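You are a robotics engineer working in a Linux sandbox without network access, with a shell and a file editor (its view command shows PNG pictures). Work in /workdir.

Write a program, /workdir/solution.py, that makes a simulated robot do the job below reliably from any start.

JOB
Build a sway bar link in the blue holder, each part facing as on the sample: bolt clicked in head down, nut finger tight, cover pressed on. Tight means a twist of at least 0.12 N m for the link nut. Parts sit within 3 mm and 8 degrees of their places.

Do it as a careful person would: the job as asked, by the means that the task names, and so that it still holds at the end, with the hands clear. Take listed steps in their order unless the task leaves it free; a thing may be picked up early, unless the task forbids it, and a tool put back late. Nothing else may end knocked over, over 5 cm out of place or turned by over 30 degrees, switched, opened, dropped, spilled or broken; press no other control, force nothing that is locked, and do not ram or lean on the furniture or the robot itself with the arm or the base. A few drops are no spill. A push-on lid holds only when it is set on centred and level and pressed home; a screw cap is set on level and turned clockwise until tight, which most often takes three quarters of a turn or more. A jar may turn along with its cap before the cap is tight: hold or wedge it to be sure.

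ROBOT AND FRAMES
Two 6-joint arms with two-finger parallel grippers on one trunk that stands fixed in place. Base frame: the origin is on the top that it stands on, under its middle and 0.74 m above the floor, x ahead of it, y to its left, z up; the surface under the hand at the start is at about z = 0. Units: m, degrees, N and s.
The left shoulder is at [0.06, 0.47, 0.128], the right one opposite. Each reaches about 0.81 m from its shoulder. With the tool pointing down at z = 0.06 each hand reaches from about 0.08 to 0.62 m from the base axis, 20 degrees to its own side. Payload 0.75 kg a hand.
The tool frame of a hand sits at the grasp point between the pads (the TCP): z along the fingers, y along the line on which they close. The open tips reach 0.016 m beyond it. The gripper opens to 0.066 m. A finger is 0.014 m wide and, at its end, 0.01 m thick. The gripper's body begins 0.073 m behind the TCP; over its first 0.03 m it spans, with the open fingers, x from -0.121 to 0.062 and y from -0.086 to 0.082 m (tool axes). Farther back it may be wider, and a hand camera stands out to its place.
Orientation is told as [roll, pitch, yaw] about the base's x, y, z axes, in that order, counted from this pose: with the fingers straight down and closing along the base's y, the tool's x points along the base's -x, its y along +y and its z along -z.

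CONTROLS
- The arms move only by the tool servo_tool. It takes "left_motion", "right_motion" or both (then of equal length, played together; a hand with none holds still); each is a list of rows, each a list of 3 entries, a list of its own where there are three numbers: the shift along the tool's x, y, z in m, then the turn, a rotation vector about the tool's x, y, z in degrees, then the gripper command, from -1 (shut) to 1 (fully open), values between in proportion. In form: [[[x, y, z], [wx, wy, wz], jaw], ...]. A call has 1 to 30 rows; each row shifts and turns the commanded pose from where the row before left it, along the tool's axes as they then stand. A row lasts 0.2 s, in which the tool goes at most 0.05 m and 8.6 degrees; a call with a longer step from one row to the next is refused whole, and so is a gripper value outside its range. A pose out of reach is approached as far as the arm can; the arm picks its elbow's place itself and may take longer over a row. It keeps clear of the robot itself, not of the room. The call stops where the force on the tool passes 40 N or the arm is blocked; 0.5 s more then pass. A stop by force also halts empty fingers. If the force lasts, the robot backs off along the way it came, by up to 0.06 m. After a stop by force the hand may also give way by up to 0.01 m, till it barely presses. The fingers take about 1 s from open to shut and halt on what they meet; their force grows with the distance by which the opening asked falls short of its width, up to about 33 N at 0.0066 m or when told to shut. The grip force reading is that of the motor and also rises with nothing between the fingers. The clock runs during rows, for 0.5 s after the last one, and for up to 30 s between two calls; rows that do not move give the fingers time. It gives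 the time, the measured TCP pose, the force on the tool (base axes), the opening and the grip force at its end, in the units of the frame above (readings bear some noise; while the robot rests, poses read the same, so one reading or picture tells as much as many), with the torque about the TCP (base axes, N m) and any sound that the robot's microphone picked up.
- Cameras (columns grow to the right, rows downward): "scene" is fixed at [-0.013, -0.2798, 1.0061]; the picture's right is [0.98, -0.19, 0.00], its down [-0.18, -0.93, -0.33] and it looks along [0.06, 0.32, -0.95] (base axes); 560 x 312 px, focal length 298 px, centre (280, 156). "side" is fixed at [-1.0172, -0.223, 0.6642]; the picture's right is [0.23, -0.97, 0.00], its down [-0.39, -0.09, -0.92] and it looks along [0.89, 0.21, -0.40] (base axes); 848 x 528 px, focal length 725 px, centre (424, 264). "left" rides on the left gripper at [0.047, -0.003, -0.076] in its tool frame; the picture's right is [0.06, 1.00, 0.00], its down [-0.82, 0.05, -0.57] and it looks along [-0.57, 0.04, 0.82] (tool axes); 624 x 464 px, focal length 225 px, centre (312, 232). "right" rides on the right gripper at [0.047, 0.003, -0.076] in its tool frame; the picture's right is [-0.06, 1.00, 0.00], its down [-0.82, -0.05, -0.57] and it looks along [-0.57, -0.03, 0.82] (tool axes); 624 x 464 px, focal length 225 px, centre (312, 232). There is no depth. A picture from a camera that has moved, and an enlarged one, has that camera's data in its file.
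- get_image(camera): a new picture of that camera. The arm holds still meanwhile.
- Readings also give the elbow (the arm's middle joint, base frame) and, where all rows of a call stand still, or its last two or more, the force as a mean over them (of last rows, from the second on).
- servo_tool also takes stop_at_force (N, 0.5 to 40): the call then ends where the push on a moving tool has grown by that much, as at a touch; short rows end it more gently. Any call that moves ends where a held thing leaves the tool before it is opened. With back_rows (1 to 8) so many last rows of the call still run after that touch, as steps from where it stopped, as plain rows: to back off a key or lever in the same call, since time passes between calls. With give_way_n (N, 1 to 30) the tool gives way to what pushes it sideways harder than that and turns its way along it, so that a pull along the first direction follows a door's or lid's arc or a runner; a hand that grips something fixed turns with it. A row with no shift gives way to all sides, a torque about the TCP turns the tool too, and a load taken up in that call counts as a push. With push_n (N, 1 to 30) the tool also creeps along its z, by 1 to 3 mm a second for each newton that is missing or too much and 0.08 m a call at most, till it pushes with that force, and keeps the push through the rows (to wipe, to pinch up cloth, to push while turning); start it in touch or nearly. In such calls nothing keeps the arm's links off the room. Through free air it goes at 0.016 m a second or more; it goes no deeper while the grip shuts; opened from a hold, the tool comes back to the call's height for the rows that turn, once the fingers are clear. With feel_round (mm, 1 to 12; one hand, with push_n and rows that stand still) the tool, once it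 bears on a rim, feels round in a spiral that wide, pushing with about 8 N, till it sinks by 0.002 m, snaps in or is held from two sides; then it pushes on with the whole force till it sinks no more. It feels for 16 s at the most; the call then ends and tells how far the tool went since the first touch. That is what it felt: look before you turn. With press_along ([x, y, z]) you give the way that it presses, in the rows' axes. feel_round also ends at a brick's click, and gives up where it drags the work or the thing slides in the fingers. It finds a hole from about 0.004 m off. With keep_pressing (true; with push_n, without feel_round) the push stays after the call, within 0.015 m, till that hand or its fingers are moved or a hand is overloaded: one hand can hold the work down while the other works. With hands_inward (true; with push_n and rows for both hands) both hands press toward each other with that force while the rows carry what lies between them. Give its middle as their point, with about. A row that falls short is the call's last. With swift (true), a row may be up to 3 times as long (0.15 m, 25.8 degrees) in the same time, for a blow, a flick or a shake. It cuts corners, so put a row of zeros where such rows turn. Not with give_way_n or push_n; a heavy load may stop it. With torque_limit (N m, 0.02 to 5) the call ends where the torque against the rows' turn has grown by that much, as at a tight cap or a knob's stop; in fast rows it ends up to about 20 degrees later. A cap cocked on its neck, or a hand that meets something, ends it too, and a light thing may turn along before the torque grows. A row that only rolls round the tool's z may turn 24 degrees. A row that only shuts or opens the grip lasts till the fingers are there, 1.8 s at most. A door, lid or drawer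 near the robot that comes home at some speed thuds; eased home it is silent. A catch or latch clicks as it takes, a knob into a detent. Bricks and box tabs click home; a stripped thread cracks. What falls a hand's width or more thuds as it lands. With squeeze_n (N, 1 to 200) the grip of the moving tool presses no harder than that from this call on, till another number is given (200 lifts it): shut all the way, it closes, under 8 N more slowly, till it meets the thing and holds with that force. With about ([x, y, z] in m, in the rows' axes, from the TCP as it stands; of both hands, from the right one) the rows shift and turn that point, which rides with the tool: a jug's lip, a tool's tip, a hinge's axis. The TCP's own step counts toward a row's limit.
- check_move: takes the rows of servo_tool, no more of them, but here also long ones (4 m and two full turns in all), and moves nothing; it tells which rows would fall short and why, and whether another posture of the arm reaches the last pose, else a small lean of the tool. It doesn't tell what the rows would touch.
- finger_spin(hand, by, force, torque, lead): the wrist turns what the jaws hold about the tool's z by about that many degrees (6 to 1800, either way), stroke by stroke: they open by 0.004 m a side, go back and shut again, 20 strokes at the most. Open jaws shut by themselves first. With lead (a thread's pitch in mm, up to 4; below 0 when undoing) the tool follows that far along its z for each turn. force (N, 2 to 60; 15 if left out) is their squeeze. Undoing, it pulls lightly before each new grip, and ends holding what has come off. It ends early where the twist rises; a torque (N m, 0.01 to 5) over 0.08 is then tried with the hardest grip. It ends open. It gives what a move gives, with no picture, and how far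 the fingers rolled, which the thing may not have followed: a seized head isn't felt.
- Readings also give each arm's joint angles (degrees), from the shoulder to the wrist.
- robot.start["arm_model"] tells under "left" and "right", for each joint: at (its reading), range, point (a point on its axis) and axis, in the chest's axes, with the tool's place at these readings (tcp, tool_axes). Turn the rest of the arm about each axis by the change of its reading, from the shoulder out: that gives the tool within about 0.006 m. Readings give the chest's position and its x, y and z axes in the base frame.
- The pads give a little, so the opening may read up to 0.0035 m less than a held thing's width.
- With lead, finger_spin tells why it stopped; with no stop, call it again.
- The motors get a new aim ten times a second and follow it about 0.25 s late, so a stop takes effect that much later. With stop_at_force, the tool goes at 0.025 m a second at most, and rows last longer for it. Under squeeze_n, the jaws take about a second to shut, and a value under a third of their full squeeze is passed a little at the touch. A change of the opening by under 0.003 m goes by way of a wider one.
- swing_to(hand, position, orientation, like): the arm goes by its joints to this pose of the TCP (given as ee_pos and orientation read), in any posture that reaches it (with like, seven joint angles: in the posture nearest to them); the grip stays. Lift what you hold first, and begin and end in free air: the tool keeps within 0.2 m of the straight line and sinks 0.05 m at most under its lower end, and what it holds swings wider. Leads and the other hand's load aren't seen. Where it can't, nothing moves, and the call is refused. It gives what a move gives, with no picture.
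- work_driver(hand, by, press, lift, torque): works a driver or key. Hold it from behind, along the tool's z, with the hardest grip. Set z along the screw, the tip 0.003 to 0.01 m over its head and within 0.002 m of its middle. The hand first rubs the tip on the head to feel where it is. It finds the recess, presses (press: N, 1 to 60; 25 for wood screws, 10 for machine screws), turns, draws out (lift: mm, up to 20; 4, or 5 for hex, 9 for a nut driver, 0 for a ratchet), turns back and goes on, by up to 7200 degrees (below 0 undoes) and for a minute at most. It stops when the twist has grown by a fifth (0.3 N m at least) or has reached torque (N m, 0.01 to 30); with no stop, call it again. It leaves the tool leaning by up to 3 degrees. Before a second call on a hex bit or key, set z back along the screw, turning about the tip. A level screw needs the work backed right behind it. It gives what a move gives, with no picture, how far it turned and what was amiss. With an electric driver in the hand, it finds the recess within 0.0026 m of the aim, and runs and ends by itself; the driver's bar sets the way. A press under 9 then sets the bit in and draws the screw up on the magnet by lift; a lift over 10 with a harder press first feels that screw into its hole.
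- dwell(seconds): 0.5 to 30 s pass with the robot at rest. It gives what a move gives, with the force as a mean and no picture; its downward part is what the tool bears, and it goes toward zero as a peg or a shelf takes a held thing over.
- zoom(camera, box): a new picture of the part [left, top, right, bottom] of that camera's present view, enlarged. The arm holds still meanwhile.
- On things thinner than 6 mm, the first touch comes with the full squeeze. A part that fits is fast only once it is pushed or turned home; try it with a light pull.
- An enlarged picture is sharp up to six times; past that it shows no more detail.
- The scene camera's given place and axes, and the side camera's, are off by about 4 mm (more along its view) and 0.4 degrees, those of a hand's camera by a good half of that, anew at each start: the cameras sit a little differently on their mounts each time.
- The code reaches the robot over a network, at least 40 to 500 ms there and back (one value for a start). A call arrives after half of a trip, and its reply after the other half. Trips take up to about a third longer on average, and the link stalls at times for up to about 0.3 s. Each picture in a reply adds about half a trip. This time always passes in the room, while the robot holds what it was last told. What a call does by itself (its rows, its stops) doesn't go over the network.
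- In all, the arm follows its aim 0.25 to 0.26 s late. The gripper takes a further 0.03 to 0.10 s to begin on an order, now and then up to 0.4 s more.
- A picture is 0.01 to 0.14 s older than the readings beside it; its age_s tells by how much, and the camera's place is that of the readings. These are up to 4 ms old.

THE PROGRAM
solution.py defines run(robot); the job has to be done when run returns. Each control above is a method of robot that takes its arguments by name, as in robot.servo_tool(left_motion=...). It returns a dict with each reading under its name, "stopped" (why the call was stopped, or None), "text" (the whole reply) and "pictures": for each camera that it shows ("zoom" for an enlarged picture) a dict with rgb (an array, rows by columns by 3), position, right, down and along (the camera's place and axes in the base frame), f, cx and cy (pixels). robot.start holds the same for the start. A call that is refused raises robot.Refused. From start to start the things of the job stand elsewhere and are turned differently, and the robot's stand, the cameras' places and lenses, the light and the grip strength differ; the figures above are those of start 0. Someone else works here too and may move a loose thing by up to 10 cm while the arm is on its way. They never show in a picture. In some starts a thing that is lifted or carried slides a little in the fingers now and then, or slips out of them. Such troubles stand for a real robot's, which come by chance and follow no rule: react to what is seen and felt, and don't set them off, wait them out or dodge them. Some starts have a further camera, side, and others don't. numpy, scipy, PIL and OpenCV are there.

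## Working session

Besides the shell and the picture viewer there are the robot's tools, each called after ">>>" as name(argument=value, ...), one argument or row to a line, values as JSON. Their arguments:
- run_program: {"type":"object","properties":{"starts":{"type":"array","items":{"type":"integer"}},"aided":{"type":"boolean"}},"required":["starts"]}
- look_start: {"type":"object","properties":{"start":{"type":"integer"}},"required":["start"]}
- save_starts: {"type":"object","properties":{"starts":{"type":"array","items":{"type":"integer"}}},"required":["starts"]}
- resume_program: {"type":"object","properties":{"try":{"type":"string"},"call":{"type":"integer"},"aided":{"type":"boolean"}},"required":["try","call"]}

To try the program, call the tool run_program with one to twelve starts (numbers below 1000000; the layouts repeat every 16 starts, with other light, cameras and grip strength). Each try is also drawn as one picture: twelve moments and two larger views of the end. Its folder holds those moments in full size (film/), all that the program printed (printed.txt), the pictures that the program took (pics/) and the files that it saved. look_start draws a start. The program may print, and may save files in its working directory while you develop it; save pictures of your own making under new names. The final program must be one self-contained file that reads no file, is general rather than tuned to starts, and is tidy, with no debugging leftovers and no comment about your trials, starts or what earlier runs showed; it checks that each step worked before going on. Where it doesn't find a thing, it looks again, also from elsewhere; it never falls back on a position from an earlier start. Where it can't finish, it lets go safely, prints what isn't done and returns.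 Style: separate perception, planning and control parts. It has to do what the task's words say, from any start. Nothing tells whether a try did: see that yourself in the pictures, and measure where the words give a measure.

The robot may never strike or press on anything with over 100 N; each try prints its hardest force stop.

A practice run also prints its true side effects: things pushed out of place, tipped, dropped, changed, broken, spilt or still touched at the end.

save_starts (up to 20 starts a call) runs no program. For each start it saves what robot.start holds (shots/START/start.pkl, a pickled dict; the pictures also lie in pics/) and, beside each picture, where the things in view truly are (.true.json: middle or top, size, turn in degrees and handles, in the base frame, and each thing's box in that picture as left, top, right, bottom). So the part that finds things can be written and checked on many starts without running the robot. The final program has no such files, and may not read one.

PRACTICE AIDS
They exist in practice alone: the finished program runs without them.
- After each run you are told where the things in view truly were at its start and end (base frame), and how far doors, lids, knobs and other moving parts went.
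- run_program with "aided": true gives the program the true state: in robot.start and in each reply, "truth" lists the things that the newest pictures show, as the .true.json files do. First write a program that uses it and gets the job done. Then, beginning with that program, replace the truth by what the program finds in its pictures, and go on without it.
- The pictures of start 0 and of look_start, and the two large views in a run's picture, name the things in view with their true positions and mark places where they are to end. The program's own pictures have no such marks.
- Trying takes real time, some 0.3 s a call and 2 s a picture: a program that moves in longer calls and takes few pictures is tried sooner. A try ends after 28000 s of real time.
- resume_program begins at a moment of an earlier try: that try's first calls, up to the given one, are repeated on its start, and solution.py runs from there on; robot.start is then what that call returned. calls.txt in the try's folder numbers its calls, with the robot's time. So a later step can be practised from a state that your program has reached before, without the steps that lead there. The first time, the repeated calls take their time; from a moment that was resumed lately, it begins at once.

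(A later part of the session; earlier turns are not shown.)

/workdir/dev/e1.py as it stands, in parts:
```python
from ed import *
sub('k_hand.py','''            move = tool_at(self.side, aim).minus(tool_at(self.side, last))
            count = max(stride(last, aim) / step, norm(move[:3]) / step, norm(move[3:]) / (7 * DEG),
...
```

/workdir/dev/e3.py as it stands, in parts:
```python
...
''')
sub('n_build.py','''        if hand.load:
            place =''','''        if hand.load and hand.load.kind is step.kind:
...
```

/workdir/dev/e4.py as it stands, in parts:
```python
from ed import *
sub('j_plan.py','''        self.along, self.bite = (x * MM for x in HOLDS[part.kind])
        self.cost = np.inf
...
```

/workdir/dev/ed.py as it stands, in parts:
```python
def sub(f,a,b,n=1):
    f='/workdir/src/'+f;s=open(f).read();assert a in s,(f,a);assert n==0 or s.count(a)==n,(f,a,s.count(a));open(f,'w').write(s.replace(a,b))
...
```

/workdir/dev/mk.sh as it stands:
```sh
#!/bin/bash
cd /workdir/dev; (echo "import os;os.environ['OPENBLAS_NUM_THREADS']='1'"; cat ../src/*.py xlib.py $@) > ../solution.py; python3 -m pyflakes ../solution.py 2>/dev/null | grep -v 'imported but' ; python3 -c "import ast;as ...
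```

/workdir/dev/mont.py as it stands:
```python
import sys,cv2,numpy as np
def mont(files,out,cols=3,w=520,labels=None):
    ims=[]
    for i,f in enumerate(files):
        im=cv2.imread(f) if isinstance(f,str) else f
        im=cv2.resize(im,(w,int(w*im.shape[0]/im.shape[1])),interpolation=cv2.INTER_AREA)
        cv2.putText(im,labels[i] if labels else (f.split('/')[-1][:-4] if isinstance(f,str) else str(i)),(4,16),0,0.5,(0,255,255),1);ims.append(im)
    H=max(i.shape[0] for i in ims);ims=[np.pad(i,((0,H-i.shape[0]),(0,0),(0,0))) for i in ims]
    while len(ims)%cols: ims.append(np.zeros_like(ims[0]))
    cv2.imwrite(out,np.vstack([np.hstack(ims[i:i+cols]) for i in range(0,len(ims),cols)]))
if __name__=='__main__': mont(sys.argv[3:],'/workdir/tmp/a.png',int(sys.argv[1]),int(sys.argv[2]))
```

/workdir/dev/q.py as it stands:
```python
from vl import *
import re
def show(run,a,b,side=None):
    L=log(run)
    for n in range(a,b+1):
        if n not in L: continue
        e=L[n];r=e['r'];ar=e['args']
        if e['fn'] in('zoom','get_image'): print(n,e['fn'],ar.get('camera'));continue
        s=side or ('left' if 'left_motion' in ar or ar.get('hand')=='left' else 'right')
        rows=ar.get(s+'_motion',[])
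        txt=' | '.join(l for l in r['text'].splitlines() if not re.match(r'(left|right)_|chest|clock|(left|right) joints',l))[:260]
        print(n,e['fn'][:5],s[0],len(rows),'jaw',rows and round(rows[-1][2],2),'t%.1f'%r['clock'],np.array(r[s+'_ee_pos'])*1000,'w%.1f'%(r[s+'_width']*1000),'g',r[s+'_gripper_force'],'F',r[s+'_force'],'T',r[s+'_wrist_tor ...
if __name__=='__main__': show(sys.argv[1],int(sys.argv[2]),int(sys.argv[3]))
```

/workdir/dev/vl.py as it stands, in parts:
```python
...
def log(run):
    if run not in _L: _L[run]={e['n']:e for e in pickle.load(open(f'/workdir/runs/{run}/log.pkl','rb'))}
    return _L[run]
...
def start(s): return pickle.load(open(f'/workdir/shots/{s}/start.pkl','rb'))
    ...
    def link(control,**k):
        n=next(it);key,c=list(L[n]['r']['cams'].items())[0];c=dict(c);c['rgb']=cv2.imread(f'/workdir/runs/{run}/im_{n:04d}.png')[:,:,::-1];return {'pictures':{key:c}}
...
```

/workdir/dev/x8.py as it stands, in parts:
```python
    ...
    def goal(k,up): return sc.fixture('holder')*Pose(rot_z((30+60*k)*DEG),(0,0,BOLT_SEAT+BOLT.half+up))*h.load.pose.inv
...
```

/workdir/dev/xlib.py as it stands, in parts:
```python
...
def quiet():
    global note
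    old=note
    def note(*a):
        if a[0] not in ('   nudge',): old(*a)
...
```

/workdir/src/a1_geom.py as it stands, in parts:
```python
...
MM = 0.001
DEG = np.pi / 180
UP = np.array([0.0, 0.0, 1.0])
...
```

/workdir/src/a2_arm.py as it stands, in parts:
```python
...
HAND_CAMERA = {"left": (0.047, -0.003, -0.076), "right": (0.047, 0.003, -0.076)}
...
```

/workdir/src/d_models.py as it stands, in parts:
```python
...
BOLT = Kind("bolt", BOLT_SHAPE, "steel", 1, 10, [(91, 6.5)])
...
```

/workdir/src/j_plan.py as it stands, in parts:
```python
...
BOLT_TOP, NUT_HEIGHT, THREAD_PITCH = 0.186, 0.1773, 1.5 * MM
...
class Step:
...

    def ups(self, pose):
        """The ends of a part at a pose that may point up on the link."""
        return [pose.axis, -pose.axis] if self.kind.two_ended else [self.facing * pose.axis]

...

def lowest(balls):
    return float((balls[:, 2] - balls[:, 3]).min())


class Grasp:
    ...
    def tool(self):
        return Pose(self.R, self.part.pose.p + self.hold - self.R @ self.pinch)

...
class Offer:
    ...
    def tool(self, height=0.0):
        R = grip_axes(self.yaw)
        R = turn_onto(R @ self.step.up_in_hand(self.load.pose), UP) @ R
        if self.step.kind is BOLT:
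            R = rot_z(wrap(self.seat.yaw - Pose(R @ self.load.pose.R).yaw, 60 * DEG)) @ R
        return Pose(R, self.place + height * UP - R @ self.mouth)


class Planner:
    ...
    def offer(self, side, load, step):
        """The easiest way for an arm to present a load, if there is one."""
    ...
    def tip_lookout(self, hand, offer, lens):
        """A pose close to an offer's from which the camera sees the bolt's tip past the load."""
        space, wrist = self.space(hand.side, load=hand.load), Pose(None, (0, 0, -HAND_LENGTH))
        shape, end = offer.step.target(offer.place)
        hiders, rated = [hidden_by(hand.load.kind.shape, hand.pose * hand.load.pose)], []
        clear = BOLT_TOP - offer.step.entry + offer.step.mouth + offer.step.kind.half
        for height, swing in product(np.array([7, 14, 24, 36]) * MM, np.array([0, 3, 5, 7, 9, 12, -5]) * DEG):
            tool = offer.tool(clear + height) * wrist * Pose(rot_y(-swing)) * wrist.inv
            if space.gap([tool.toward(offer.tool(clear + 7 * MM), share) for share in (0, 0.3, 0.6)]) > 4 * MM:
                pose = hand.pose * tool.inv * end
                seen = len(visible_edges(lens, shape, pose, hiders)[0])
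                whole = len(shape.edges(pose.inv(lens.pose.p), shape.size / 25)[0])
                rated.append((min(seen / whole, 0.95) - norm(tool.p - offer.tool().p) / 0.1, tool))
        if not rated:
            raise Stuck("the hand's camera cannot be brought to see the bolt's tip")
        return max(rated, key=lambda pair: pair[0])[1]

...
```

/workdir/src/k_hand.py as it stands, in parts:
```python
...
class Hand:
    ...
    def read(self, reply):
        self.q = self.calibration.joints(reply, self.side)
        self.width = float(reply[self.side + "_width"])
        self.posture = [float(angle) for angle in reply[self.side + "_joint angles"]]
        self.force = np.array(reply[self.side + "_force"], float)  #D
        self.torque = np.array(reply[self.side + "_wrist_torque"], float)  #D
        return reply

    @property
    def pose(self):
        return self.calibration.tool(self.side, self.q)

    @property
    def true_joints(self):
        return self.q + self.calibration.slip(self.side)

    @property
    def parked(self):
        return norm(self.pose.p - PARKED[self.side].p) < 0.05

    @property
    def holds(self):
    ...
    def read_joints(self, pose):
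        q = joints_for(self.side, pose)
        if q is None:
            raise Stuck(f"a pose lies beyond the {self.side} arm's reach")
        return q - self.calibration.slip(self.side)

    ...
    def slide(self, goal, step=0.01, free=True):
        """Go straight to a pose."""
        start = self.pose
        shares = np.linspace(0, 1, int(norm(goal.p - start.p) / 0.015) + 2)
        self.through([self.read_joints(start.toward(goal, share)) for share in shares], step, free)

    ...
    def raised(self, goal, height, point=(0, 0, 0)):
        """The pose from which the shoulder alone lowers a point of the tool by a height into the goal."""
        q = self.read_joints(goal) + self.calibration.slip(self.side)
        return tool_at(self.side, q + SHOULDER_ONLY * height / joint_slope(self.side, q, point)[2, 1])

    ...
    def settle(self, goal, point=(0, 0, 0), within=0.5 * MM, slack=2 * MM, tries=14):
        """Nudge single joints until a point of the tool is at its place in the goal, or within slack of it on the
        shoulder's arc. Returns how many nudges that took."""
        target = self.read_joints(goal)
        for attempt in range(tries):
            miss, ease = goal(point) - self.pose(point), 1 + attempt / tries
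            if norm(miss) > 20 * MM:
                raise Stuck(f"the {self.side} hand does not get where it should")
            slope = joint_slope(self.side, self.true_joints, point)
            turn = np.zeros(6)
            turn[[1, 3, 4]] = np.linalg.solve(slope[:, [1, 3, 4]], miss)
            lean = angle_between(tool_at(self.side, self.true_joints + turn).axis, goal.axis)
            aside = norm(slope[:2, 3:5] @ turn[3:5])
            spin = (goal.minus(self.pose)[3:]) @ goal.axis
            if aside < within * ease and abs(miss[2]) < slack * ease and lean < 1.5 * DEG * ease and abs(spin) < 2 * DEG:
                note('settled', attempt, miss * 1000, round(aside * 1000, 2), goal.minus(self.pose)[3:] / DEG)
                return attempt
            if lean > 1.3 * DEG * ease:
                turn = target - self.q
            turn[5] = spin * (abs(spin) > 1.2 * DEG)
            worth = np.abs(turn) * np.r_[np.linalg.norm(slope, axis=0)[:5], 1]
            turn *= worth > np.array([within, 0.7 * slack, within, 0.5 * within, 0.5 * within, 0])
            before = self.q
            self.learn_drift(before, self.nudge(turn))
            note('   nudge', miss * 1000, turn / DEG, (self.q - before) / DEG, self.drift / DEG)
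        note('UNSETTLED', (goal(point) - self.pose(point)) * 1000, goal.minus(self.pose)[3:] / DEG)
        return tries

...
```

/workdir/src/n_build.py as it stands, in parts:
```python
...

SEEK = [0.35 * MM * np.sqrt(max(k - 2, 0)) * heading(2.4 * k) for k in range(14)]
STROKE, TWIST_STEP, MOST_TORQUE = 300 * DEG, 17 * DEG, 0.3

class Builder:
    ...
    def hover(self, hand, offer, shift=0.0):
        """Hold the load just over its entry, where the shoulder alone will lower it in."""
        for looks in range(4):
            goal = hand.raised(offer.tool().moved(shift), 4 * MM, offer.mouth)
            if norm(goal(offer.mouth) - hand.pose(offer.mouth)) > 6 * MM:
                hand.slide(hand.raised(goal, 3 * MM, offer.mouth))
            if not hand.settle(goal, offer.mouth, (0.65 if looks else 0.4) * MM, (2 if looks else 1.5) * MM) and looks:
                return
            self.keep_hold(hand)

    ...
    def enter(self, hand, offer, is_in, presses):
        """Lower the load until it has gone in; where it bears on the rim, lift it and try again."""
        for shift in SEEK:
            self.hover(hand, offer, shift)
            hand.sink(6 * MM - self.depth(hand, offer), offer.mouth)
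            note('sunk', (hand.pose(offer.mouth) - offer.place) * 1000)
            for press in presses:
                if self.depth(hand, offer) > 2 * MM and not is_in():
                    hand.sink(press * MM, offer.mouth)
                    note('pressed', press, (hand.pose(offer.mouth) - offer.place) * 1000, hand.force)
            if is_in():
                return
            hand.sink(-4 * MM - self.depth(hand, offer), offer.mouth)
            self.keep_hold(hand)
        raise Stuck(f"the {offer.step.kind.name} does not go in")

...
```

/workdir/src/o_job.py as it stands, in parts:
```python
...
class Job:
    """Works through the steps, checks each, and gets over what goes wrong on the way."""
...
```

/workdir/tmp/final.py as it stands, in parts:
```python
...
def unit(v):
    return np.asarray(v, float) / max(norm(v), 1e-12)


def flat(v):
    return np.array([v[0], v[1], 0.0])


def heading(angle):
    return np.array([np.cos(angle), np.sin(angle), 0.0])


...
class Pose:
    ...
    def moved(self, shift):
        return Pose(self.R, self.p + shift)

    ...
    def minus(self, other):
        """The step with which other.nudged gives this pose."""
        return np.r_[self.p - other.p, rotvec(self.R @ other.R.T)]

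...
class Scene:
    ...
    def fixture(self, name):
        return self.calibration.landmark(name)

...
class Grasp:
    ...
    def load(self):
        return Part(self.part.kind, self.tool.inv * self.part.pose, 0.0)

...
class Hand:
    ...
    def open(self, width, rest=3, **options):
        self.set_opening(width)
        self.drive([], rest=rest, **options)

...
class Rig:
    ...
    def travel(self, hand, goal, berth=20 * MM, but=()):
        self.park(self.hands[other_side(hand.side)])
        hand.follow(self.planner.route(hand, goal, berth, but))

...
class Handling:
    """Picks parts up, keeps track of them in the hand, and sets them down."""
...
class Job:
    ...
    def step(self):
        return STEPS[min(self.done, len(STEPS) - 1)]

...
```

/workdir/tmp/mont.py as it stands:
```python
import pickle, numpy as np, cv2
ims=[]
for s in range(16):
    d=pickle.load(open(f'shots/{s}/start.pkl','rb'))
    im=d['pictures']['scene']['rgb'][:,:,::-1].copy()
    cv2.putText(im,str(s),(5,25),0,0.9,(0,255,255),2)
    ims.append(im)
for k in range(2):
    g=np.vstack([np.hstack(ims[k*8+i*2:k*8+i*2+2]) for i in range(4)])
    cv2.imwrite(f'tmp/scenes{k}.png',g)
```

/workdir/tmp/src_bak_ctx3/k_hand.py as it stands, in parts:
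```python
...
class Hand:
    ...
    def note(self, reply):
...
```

```bash
cd /workdir/dev; awk '/CHECKPOINT step 11/{f=1} f&&!/seen|sample/{print}' ../runs/050_start144/notes.txt | cut -c1-170;  python3 q.py 050_start144 822 841 | cut -c1-130;  R=../runs/050_start144; python3 mont.py 5 320 $(ls $R/im_08[1-7]*.png | head -15)
```

```text
[759] CHECKPOINT step 11 t=1328
[761] examined cover [  80.23 -342.08   17.35] [0.09 0.21 0.97] -> [  80.47 -343.84   13.18] [-0.    0.01  1.  ] [(0.74, 0), (0.38, 8), (0.38, 8), (0.23, 173), (0.18, 8)]
[762] barred [  76.4  -344.39   72.56] [ 91.85 -30.09 149.99  -6.23  70.7  151.78]
[763] barred [  76.4  -344.39   72.56] [ 91.85 -30.09 149.99  -6.23  70.7  151.78]
[764] barred [  87.26 -347.59   72.55] [  67.41  -31.33  150.65    6.67   70.35 -138.09]
[765] barred [  75.43 -345.32   72.59] [ 94.04 -31.24 150.67  -7.38  70.41 144.44]
[767] barred [  81.62 -350.09   49.24] [ 80.36 -35.52 157.3   -0.41  60.34  27.84]
[769] barred [  80.05 -349.83   49.16] [ 81.1  -35.51 157.31  -0.4   60.32 -21.42]
[771] barred [  80.05 -349.83   49.16] [ 81.1  -35.51 157.31  -0.4   60.32 -21.42]
[773] barred [  81.62 -350.09   49.22] [ 80.36 -35.52 157.3   -0.41  60.34  27.84]
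[775] barred [  81.87 -350.31   49.25] [ 80.22 -35.57 157.32  -0.41  60.37  37.71]
[777] barred [  79.75 -349.95   49.14] [ 81.23 -35.55 157.33  -0.4   60.34 -31.29]
[779] barred [  81.87 -350.31   49.23] [ 80.22 -35.57 157.32  -0.41  60.36  37.71]
[781] barred [  79.75 -349.95   49.14] [ 81.23 -35.55 157.33  -0.4   60.34 -31.29]
[783] barred [  80.38 -349.76   49.18] [ 80.95 -35.48 157.29  -0.4   60.31 -11.56]
[785] barred [  81.34 -349.92   49.23] [ 80.5  -35.49 157.28  -0.4   60.32  17.98]
[787] barred [  82.08 -350.58   49.23] [ 80.11 -35.64 157.35  -0.41  60.4   47.59]
[789] barred [  79.46 -350.13   49.17] [ 81.35 -35.62 157.36  -0.4   60.38 -41.17]
[791] barred [  80.38 -349.76   49.17] [ 80.95 -35.48 157.29  -0.4   60.31 -11.56]
[793] barred [  81.34 -349.92   49.21] [ 80.5  -35.48 157.28  -0.4   60.32  17.98]
[795] barred [  82.08 -350.58   49.25] [ 80.11 -35.64 157.35  -0.41  60.4   47.59]
[797] barred [  80.7  -349.76   49.2 ] [ 80.8  -35.46 157.28  -0.4   60.31  -1.71]
[799] barred [  81.03 -349.81   49.21] [ 80.65 -35.47 157.27  -0.4   60.31   8.13]
[801] barred [  80.7  -349.76   49.19] [ 80.8  -35.46 157.28  -0.4   60.3   -1.71]
[803] barred [  81.03 -349.81   49.2 ] [ 80.65 -35.47 157.28  -0.4   60.31   8.13]
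[806] barred [  82.39 -346.89   25.42] [ 75.95 -15.91 152.09   2.68  60.71  11.58]
[809] barred [  82.39 -346.89   25.4 ] [ 75.95 -15.91 152.09   2.68  60.7   11.58]
[812] TAKE cover None right cost 5.9 clearance 4 bite 1.9 axis [-0.06 -0.26 -0.96]
[814] refit cover 0.76 [-0.53 -1.34  2.52 -0.56 -0.12 -0.01] [  79.94 -345.18   15.7 ]
[816] refit cover 0.71 [-0.1   0.41  0.24  0.65  0.06 -0.02] [  79.84 -344.77   15.95]
[816] settled 0 [-0.28  0.38  0.59] 0.36 [-0.08 -0.08  0.1 ]
[819] settled 2 [-0.02  0.19  0.17] 0.06 [-0.12  0.07 -0.3 ]
[820] gripped 24.4 [ 0.11  0.05 -0.02]
[822] load 0.62 [-0.26  0.01 -0.2  -0.29 -0.14 -0.14] [ 1.88  0.01 14.54] [ 14.93  -0.32 -55.32]
[822] OFFER right cost 1.1 [ 88.55  23.82  62.76  -0.74 108.5   -1.6 ]
[822] CHECKPOINT held cover t=1361
[824] settled 0 [ 0.83  0.04 -1.29] 0.85 [-0.19 -0.03 -0.05]
[825]    unsure 0.38 245 0.38 244 True
[825] load 0.38 [ 0.76 -0.05  1.32  0.13 -1.57 -0.1 ] [ 2.64 -0.04 15.85] [ 16.44  -0.22 -54.89]
[826] sight 0.51 210 [-0.47 -0.17  2.01 -0.03  0.16 19.66] [ 72.76 -52.84 179.31]
[841] UNSETTLED [ 0.47 -0.58 -6.28] [ 0.35  0.82 -0.02]
[842]    unsure 0.21 239 0.45 214 True
[842] load 0.45 [ -3.63   0.31  -4.11  -0.56 -61.53  -0.6 ] [-0.99  0.27 11.75] [ 56.08  -1.   -11.71]
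[842] TROUBLE the cover has turned in the fingers
[843] OFFER right cost 2.5 [ 64.66  35.69  74.34  63.62 118.38  60.32]
[843] CHECKPOINT held cover t=1398
[846] settled 1 [-0.08  1.31 -0.7 ] 1.38 [ 0.34  0.97 -0.31]
[847] load 0.5 [-0.63 -0.18  0.8   0.16 -0.08  0.7 ] [-1.62  0.09 12.54] [ 56.1   -0.29 -11.64]
[848] sight 0.52 267 [-2.16 -0.61  3.09  0.36  0.3  19.85] [ 71.07 -53.29 180.39]
[857] settled 8 [ 0.12 -0.59  0.11] 0.57 [-0.3  -0.72 -0.02]
[858] load 0.46 [ 0.21 -0.06 -0.3   0.08 -0.11  0.24] [-1.41  0.03 12.24] [ 56.12  -0.04 -11.53]
[861] settled 3 [-0.33 -0.19  0.03] 0.7 [-0.35 -0.73 -0.25]
[862] load 0.52 [-1.12 -0.03  1.36 -0.01 -0.92 -0.11] [-2.53 -0.   13.6 ] [ 56.3   -0.15 -10.63]
[864] settled 2 [ 0.33 -0.36  1.29] 0.6 [-0.75  0.16 -0.16]
[865] load 0.51 [-0.23  0.01  0.28  0.01 -0.26  0.02] [-2.75  0.   13.88] [ 56.35  -0.13 -10.38]
[865] settled 0 [ 0.23 -0.25  1.84] 0.57 [-0.84  0.41 -0.16]
[866] HEARD heard: snap
[866] sunk [ 1.6   0.78 -4.35]
[872] sight 0.66 223 [-0.4   2.15 -1.06  0.12  0.04 -0.  ] [ 72.84 -50.53 180.64]
822 zoom right
823 servo r 20 jaw -1.0 t1367.4 [ 75.4 -20.7 216.2] w24.1 g 32.6 F [-0.4, -18.4, -8.5] T 0.0 q6 1.9  
824 servo r 3 jaw -1.0 t1368.7 [ 75.1 -18.1 205.9] w24.1 g 33.3 F [-0.6, -12.3, -2.0] T 0.02 q6 1.6  
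825 zoom right
826 zoom right
827 servo r 8 jaw -1.0 t1374.8 [ 74.9 -42.5 211.4] w23.9 g 32.8 F [1.0, 15.2, 11.2] T 0.02 q6 1.6  
828 servo r 3 jaw -1.0 t1376.2 [ 74.6 -46.6 213. ] w23.9 g 32.3 F [0.3, -0.7, 5.4] T 0.02 q6 1.6  
829 servo r 2 jaw -1.0 t1377.4 [ 74.4 -47.1 213.3] w23.8 g 32.7 F [-1.6, -4.1, 6.4] T 0.05 q6 1.6  
830 servo r 7 jaw -1.0 t1379.5 [ 74.6 -49.2 213.7] w23.8 g 33.3 F [1.5, 27.8, 13.9] T 0.01 q6 1.6  
831 servo r 7 jaw -1.0 t1381.7 [ 74.6 -49.5 213.8] w23.8 g 33.2 F [0.0, -7.9, 13.1] T 0.04 q6 1.6  
832 servo r 2 jaw -1.0 t1382.8 [ 74.5 -49.  213.7] w23.8 g 33.1 F [-0.2, -8.4, 14.1] T 0.02 q6 1.6  
833 servo r 2 jaw -1.0 t1384.0 [ 74.6 -48.3 213.4] w23.8 g 33.0 F [-0.3, 10.7, 26.7] T 0.02 q6 1.6  
834 servo r 2 jaw -1.0 t1385.2 [ 74.5 -47.9 213.2] w23.8 g 32.6 F [-1.5, -8.7, 14.5] T 0.03 q6 1.6  
835 servo r 2 jaw -1.0 t1386.3 [ 74.3 -47.5 213.3] w23.8 g 33.0 F [-0.8, -8.8, 15.5] T -0.02 q6 1.6  
836 servo r 9 jaw -1.0 t1388.9 [ 74.3 -47.9 213.2] w23.8 g 32.8 F [0.4, 24.8, 20.2] T 0.02 q6 1.8  
837 servo r 6 jaw -1.0 t1390.8 [ 74.3 -47.6 213.1] w23.8 g 32.6 F [-1.0, -9.4, 16.0] T 0.04 q6 1.8  
838 servo r 2 jaw -1.0 t1392.0 [ 74.3 -47.4 213. ] w23.8 g 33.3 F [-0.6, -8.1, 15.6] T 0.02 q6 1.8  
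839 servo r 1 jaw -1.0 t1393.0 [ 74.3 -47.3 213. ] w23.8 g 33.2 F [0.0, -7.6, 16.5] T 0.04 q6 1.8  
840 servo r 1 jaw -1.0 t1394.0 [ 74.3 -47.2 213. ] w23.8 g 32.9 F [-0.2, -3.3, 17.7] T 0.02 q6 1.8  
841 servo r 1 jaw -1.0 t1395.0 [ 74.3 -47.4 212.9] w23.8 g 33.0 F [-0.8, -6.5, 16.5] T 0.01 q6 1.8  
```

View /workdir/tmp/a.png

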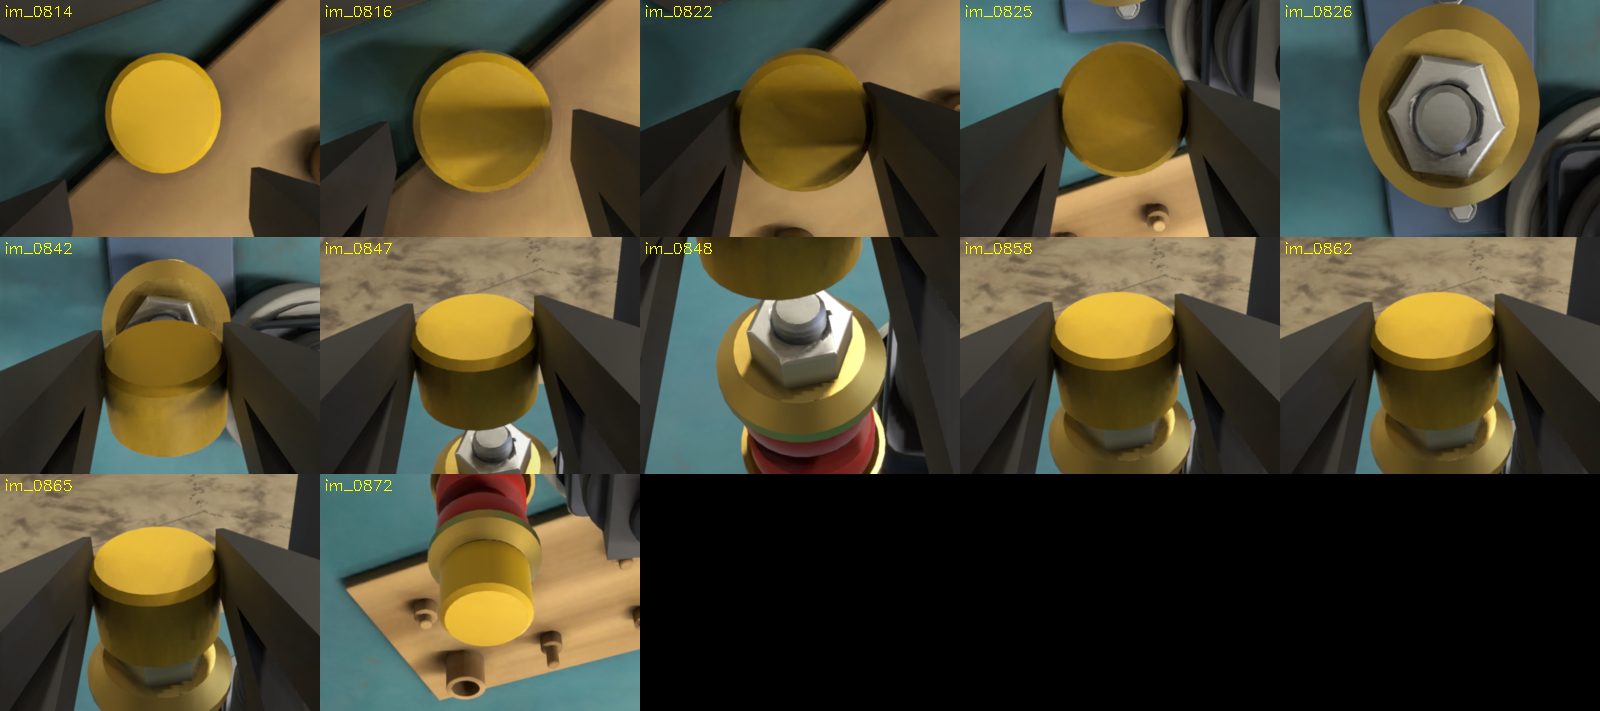

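```bash
cd /workdir; cp -r src tmp/src_bak_ctx9; cat dev/ed.py; cd dev; python3 - <<'EOF'
from ed import *
sub('j_plan.py','''    def ups(self, pose):''','''    @property
    def headroom(self):
        """How far the mouth has to be over the entry for the whole part to be higher than the bolt's tip."""
        return 0.0 if self.kind is BOLT else BOLT_TOP - self.entry + self.mouth + self.kind.half

    def ups(self, pose):''')
sub('j_plan.py','''        clear = BOLT_TOP - offer.step.entry + offer.step.mouth + offer.step.kind.half
''','''        clear = offer.step.headroom
''')
sub('j_plan.py','''def lowest(balls):''','''def search_spiral(sight_line):
    """Shifts at which to try for a hole; they reach farther along a level line of sight, as a camera judges depth poorly."""
    along = unit(flat(sight_line))
    axes = np.column_stack([-along * (1 + 2.5 * (along @ unit(sight_line)) ** 4), np.cross(UP, along), UP])
    return [axes @ (0.32 * MM * np.sqrt(k) * heading(2.4 * (k - 1))) for k in range(12)]


def lowest(balls):''')
sub('n_build.py','''SEEK = [0.35 * MM * np.sqrt(max(k - 2, 0)) * heading(2.4 * k) for k in range(14)]
''','')
sub('n_build.py','''        for shift in SEEK:''','''        for shift in search_spiral(offer.place - offer.tool()(HAND_CAMERA[hand.side])):''')
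sub('n_build.py','''hand.slide(hand.raised(goal, 3 * MM, offer.mouth))''','''hand.slide(hand.raised(goal, offer.step.headroom + 3 * MM, offer.mouth))''')
sub('k_hand.py','''        target = self.read_joints(goal)
        for attempt''','''        target, drift = self.read_joints(goal), self.drift
        for attempt''')
sub('k_hand.py','''                note('settled', attempt, miss * 1000, round(aside * 1000, 2), goal.minus(self.pose)[3:] / DEG)''','''                note('settled', attempt, miss * 1000, round(aside * 1000, 2), goal.minus(self.pose)[3:] / DEG, 'drift', (self.drift - drift) / DEG, self.drift / DEG)''')
sub('k_hand.py','''        note('UNSETTLED', (goal(point) - self.pose(point)) * 1000, goal.minus(self.pose)[3:] / DEG)''','''        note('UNSETTLED', (goal(point) - self.pose(point)) * 1000, goal.minus(self.pose)[3:] / DEG, 'drift', (self.drift - drift) / DEG, self.drift / DEG)''')
EOF
grep -h "UNSETTLED" ../runs/04[678]_*/notes.txt ../runs/050*/notes.txt | cut -c1-100; grep -l "nudge" ../runs/*/notes.txt | tail -5
```

```text
def sub(f,a,b,n=1):
    f='/workdir/src/'+f;s=open(f).read();assert a in s,(f,a);assert n==0 or s.count(a)==n,(f,a,s.count(a));open(f,'w').write(s.replace(a,b))
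def redef(f,start,new,end=None):
    """replace from the line starting with `start` up to the next def/class at the same or lower indent"""
    import re
    f='/workdir/src/'+f;s=open(f).read();assert s.count(start)==1,(f,start,s.count(start));i=s.index(start);ind=len(start)-len(start.lstrip())
    m=re.search(r'\n\n+(?= {0,%d}\S)'%ind,s[i:]);j=i+m.start()+1 if m else len(s)
    open(f,'w').write(s[:i]+new.lstrip('\n')+s[j:])
[254] UNSETTLED [-0.66  1.19 -1.78] [-0.69 -2.19 -0.03]
[471] UNSETTLED [ 0.27 -0.17 -1.31] [-0.62 -0.37 -0.08]
[509] UNSETTLED [ 1.46 -0.64 -0.56] [ 0.82  1.41 -0.09]
[101] UNSETTLED [ 1.34 -1.01  0.49] [ 0.   -0.44 -0.14]
[211] UNSETTLED [ 0.37  0.62 -5.39] [ 0.81  0.03 -0.07]
[121] UNSETTLED [-0.41  3.32 -4.25] [-0.16 -0.43  0.25]
[391] UNSETTLED [-0.01 -0.82 -1.68] [ 0.57 -0.18 -1.15]
[419] UNSETTLED [-1.24  1.1  -1.57] [-0.03  0.53 -0.02]
[476] UNSETTLED [-0.02  0.7  -1.73] [-0.12  0.24 -0.17]
[561] UNSETTLED [-0.07 -0.53 -2.9 ] [ 0.79 -1.73  0.6 ]
[681] UNSETTLED [ 0.16 -0.61 -3.21] [ 0.48  0.03 -0.17]
[292] UNSETTLED [-4.28  1.96 -3.4 ] [ 0.72 -0.06 -0.77]
[719] UNSETTLED [ 0.83 -0.33  3.31] [-0.53  1.68  0.58]
[80] UNSETTLED [-0.41  1.06 -0.18] [ 0.3  -0.53  0.19]
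[317] UNSETTLED [-1.16  1.09 -1.81] [ 0.6  -1.92  0.1 ]
[504] UNSETTLED [ 1.64  0.4  -0.35] [-0.13  0.65  1.21]
[519] UNSETTLED [ 0.97 -0.8   0.22] [-1.47  1.95  1.39]
[560] UNSETTLED [ 1.8   0.46 -0.09] [-0.26  1.84  0.86]
[1071] UNSETTLED [ 0.43 -0.32 -2.13] [1.89 0.46 0.18]
[841] UNSETTLED [ 0.47 -0.58 -6.28] [ 0.35  0.82 -0.02]
../runs/022_start38/notes.txt
../runs/023_start29/notes.txt
../runs/023_start33/notes.txt
../runs/023_start35/notes.txt
../runs/023_start38/notes.txt
```

```bash
cd /workdir/dev; grep -H "slipped out\|leaves the tool\|left the" ../runs/*/notes.txt | grep -v "^../runs/048" | cut -c1-260; grep -h "HEARD" ../runs/04[0-7]*/notes.txt ../runs/050*/notes.txt | cut -d' ' -f2- | sort | uniq -c
```

```text
../runs/037_start80/notes.txt:[57] TROUBLE the bolt has slipped out of the fingers
../runs/037_start89/notes.txt:[443] STOPPED stopped in row 23 (right hand): the held thing left the tool; the commanded pose is now the measured one
../runs/037_start89/notes.txt:[443] TROUBLE the right arm was stopped: stopped in row 23 (right hand): the held thing left the tool; the commanded pose is now the measured one
../runs/037_start92/notes.txt:[436] STOPPED stopped in row 18 (right hand): the held thing left the tool; the commanded pose is now the measured one
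../runs/037_start92/notes.txt:[436] TROUBLE the right arm was stopped: stopped in row 18 (right hand): the held thing left the tool; the commanded pose is now the measured one
../runs/047_start128/notes.txt:[76] TROUBLE the bolt has slipped out of the fingers
      1 HEARD heard: pop
     50 HEARD heard: snap
      7 HEARD heard: thud
```

```bash
cd /workdir/dev; python3 q.py 047_start128 72 77 | cut -c1-200;python3 q.py 037_start80 53 58 | cut -c1-200; for r in 037_start89 037_start92; do grep -B8 -A2 "STOPPED.*held thing" ../runs/$r/notes.txt | cut -c1-170; done; grep -H "HEARD.*\(thud\|pop\)" ../runs/04[0-7]*/notes.txt ../runs/050*/notes.txt
```

```text
72 servo l 5 jaw -0.27 t181.3 [105.6 200.3 164.7] w24.5 g 0.0 F [1.2, -0.3, 6.5] T 0.05 q6 0.0  
73 servo l 4 jaw -0.27 t182.8 [105.  199.7 167.3] w24.5 g 0.0 F [-0.2, -5.4, -1.5] T 0.04 q6 0.0  
74 servo l 4 jaw -0.27 t184.3 [105.7 199.  165.6] w24.5 g 0.0 F [-0.4, 1.7, 3.6] T -0.03 q6 -0.2  
75 servo l 4 jaw -1.0 t186.2 [105.8 198.7 165.5] w8.4 g 28.8 F [0.8, 2.4, 5.6] T 0.04 q6 -0.1  
76 servo l 8 jaw -1.0 t188.5 [106.7 198.7 200.5] w0.0 g 20.5 F [0.8, -1.8, -7.5] T -0.05 q6 0.0  
77 servo l 3 jaw -0.64 t190.0 [106.9 198.7 202.3] w11.9 g 0.1 F [-0.1, -4.3, -2.3] T 0.0 q6 0.1  
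53 zoom left
54 servo l 5 jaw -0.27 t145.2 [105.7 198.9 166.3] w24.3 g 0.0 F [-0.7, 0.2, 5.3] T 0.01 q6 -0.5  
55 servo l 2 jaw -0.27 t146.2 [105.1 199.8 165.9] w24.3 g 0.1 F [1.3, -1.7, -0.3] T -0.06 q6 -0.4  
56 servo l 4 jaw -1.0 t148.0 [105.1 200.2 165.9] w8.4 g 33.4 F [-0.1, 2.5, 0.2] T -0.03 q6 -0.4  
57 servo l 7 jaw -1.0 t150.0 [104.8 200.8 198.2] w0.2 g 25.2 F [0.6, -1.4, -7.0] T 0.0 q6 -0.6  
58 servo l 3 jaw -0.63 t151.4 [105.  200.9 199.1] w12.0 g 0.1 F [2.0, -2.4, -4.2] T 0.01 q6 -0.4  
[433] OFFER right cost 1.0 [81.98 12.53 78.26 -0.12 89.17  1.99]
[433] CHECKPOINT held nut t=789
[435] load 0.6 [-0.01  0.    0.06 -0.05 -0.02 -0.11] [ 0.04 -0.12 14.13] [ -0.02  -0.16 -57.3 ]
[436] sight 0.74 164 [-0.65 -0.49  0.49  0.17  0.04 -0.01] [118.93 -51.42 174.49]
[440] settled 3 [-0.08 -0.12  0.12] 0.13 [-0.13  0.13  0.03]
[441] load 0.64 [ 0.01 -0.   -0.02  0.07  0.05  0.1 ] [ 0.04 -0.12 14.11] [ -0.06  -0.09 -57.3 ]
[441] settled 0 [-0.34 -0.34  0.27] 0.44 [-0.07  0.34  0.  ]
[442] sunk [-0.25 -0.15 -2.5 ]
[443] STOPPED stopped in row 23 (right hand): the held thing left the tool; the commanded pose is now the measured one
[443] TROUBLE the right arm was stopped: stopped in row 23 (right hand): the held thing left the tool; the commanded pose is now the measured one
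[446] REFUSED servo_tool row 2 steps farther than a row can; nothing moved
[426] OFFER right cost 1.4 [ 83.4   38.34  36.74  -0.18 105.    -6.65]
[426] CHECKPOINT held nut t=687
[428] load 0.66 [-0.02 -0.    0.06  0.1   0.04  0.  ] [ 0.47 -0.04 13.92] [  0.06  -0.06 -57.3 ]
[429] sight 0.74 155 [-0.39  0.3   0.68 -0.51  0.07 -0.01] [120.33  48.67 174.68]
[433] settled 3 [ 0.17 -0.06  1.45] 0.22 [ 0.05  0.04 -0.06]
[434] load 0.64 [ 0.03  0.   -0.02 -0.14  0.07 -0.07] [ 0.5  -0.03 13.91] [ -0.01  -0.19 -57.3 ]
[434] settled 0 [-0.06 -0.15  1.09] 0.05 [ 0.13 -0.16 -0.09]
[435] sunk [-0.13 -0.   -2.74]
[436] STOPPED stopped in row 18 (right hand): the held thing left the tool; the commanded pose is now the measured one
[436] TROUBLE the right arm was stopped: stopped in row 18 (right hand): the held thing left the tool; the commanded pose is now the measured one
[449] sample 0.8840514 2.2362418 [ 0.33 -0.04] [ 0.34 -0.04  0.  ] 0.5381922601626855
../runs/040_start105/notes.txt:[148] HEARD heard: thud
../runs/040_start94/notes.txt:[239] HEARD heard: pop
../runs/040_start94/notes.txt:[327] HEARD heard: thud
../runs/046_start112/notes.txt:[212] HEARD heard: thud
../runs/047_start114/notes.txt:[129] HEARD heard: thud
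../runs/047_start122/notes.txt:[154] HEARD heard: thud
../runs/047_start128/notes.txt:[197] HEARD heard: thud
../runs/050_start144/notes.txt:[250] HEARD heard: thud
```

```bash
cd /workdir/dev; for f in ../runs/04[0-8]_*/notes.txt ../runs/050*/notes.txt ../runs/037_start80/notes.txt; do echo -n "$(echo $f | cut -d/ -f3) "; grep -n "TAKE" $f | head -3 | awk '{printf "%s ",$3}'; grep -A8 "TAKE bolt" $f | grep "gripped\|TROUBLE" | cut -d' ' -f2- | tr '\n' ' '; echo; done | cut -c1-200; python3 - <<'EOF'
from vl import *
L=log('047_start128');print(L[76]['r']['text'][:1200])
EOF
```

```text
040_start102 bolt washer bushing gripped 8.5 [ 0.03  0.41 -0.09] 
040_start103 bolt washer bushing gripped 8.3 [-0.33 -0.47 -0.22] 
040_start105 bolt washer bushing gripped 8.7 [ 0.2  -0.28 -0.63] 
040_start91 bolt washer bushing gripped 8.6 [-0.17  0.18  0.1 ] 
040_start93 bolt washer gripped 8.8 [-0.02  0.19 -0.33] 
040_start94 bolt washer bushing gripped 8.5 [ 0.13  0.3  -0.57] 
040_start95 bolt washer bushing gripped 8.3 [-0.06  0.32 -1.  ] 
040_start96 bolt washer bushing gripped 8.3 [-0.93 -0.04 -1.07] 
042_start95 
043_start95 spacer spacer spacer 
045_start95 spacer spacer 
046_start104 bolt washer bushing gripped 8.5 [-0.07  0.03 -0.05] 
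046_start108 bolt washer bushing gripped 8.2 [0.41 0.11 0.41] 
046_start109 spacer bolt washer gripped 8.4 [-0.07 -0.46 -0.7 ] 
046_start110 spacer bolt washer gripped 8.3 [ 0.31 -0.79 -0.31] 
046_start111 bolt washer bushing gripped 8.4 [ 0.65 -0.26  0.15] 
046_start112 spacer bolt washer gripped 8.6 [0.25 0.16 0.17] 
046_start97 bolt washer bushing gripped 8.8 [ 0.28  0.14 -0.7 ] 
046_start99 bolt washer bushing gripped 8.3 [-0.67 -0.05  0.19] 
047_start114 cover bolt washer gripped 8.2 [0.26 1.09 0.01] 
047_start116 cover bolt washer gripped 8.3 [-0.37 -0.74 -0.94] 
047_start117 bolt washer bushing gripped 8.5 [ 0.49  0.27 -0.27] 
047_start118 spacer bolt washer gripped 8.6 [-0.42 -0.16  0.09] 
047_start119 bushing bolt washer gripped 8.8 [-0.92 -0.1  -1.13] 
047_start121 bolt washer bushing gripped 8.5 [-0.15  0.21  0.35] 
047_start122 bushing bolt washer gripped 8.6 [-0.13 -0.51 -0.19] 
047_start126 spacer bolt washer gripped 8.7 [-0.18 -0.44  0.74] 
047_start127 bolt washer bushing gripped 8.2 [ 0.28 -0.43 -0.64] 
047_start128 spacer bolt bolt gripped 8.4 [ 0.93 -0.49 -0.37] TROUBLE the bolt has slipped out of the fingers gripped 8.4 [0.19 0.65 0.94] 
048_start129 bolt washer washer gripped 8.8 [-0.16 -0.26 -0.5 ] 
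048_start131 bolt washer washer gripped 8.7 [-1.08 -0.3  -2.37] 
048_start136 bolt washer washer gripped 8.8 [ 0.01 -0.12  0.36] 
048_start141 spacer bolt washer gripped 8.9 [ 0.65  0.42 -0.01] 
050_start143 bolt washer bushing gripped 8.1 [ 0.54  0.57 -0.02] 
050_start144 spacer bolt washer gripped 8.5 [ 0.08  0.33 -0.93] 
037_start80 bolt gripped 8.4 [-0.43  0.53  0.09] TROUBLE the bolt has slipped out of the fingers 
clock: 188.5
left_ee_pos: [0.1067, 0.1987, 0.2005]
left_orientation: [3.6, -10.6, -83.6]
left_force: [0.8, -1.8, -7.5]
left_wrist_torque: [-0.29, 0.09, -0.05]
left_width: 0.0
left_gripper_force: 20.5
left_joint angles: [82.7, -22.6, 0.0, 118.6, -3.6, 73.4, 0.0]
left_elbow: [0.0496, 0.5297, 0.4287]
right_ee_pos: [0.27, -0.4729, 0.2791]
right_orientation: [-0.2, 1.6, -3.4]
right_force: [1.5, -0.1, -0.4]
right_wrist_torque: [-0.04, -0.01, -0.02]
right_width: 0.0279
right_gripper_force: 0.0
right_joint angles: [-0.6, -26.2, 0.0, 105.6, -0.1, 102.3, 2.7]
right_elbow: [-0.0192, -0.4673, 0.4243]
left joints allow a turn about the tool's z of: [170.0, -170.0]
chest position: [0.0001, 0.0, 0.128]
chest axes: [[1.0, 0.0, 0.0], [0.0, 1.0, 0.0], [0.0, 0.0, 1.0]]
```

```bash
cd /workdir/dev; cat > y7.py <<'EOF'
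quiet()
_check=Handling.check_load;_take=Handling.take;_work=Job.work
ARMED=[];RNG=None;DROPS={5,8,9,10,11}
def take(self,grasp):
    self.fresh=True;_take(self,grasp)
def check_load(self,hand):
    if getattr(self,'fresh',False) and ARMED and hand.load.kind is ARMED[0] and hand.holds:
        ARMED.pop(0);d=RNG.uniform(2,25)*MM*heading(RNG.uniform(0,7))+RNG.uniform(0,30)*MM*UP
        try:
            if RNG.uniform()<0.5: hand.slide(hand.pose.moved(d))
            else:
                far=RNG.uniform(0.2,0.6)*flat(self.scene.fixture('holder').p-hand.pose.p)+RNG.uniform(0.02,0.08)*UP
                self.rig.travel(hand,hand.pose.moved(far))
        except Stuck: pass
        note('DROPPING',hand.load.kind.name,hand.pose.p*1000);hand.open(hand.width+8*MM);hand.open(0)
    self.fresh=False
    return _check(self,hand)
def work(self,failures):
    global RNG
    if RNG is None: RNG=np.random.default_rng(int(self.rig.link.start['pictures']['scene']['f']*1e3))
    if self.done in DROPS and not failures: ARMED[:]=[self.step.kind]
    return _work(self,failures)
Handling.take=take;Handling.check_load=check_load;Job.work=work
EOF
./mk.sh y7.py
```

```text
(no output)
```

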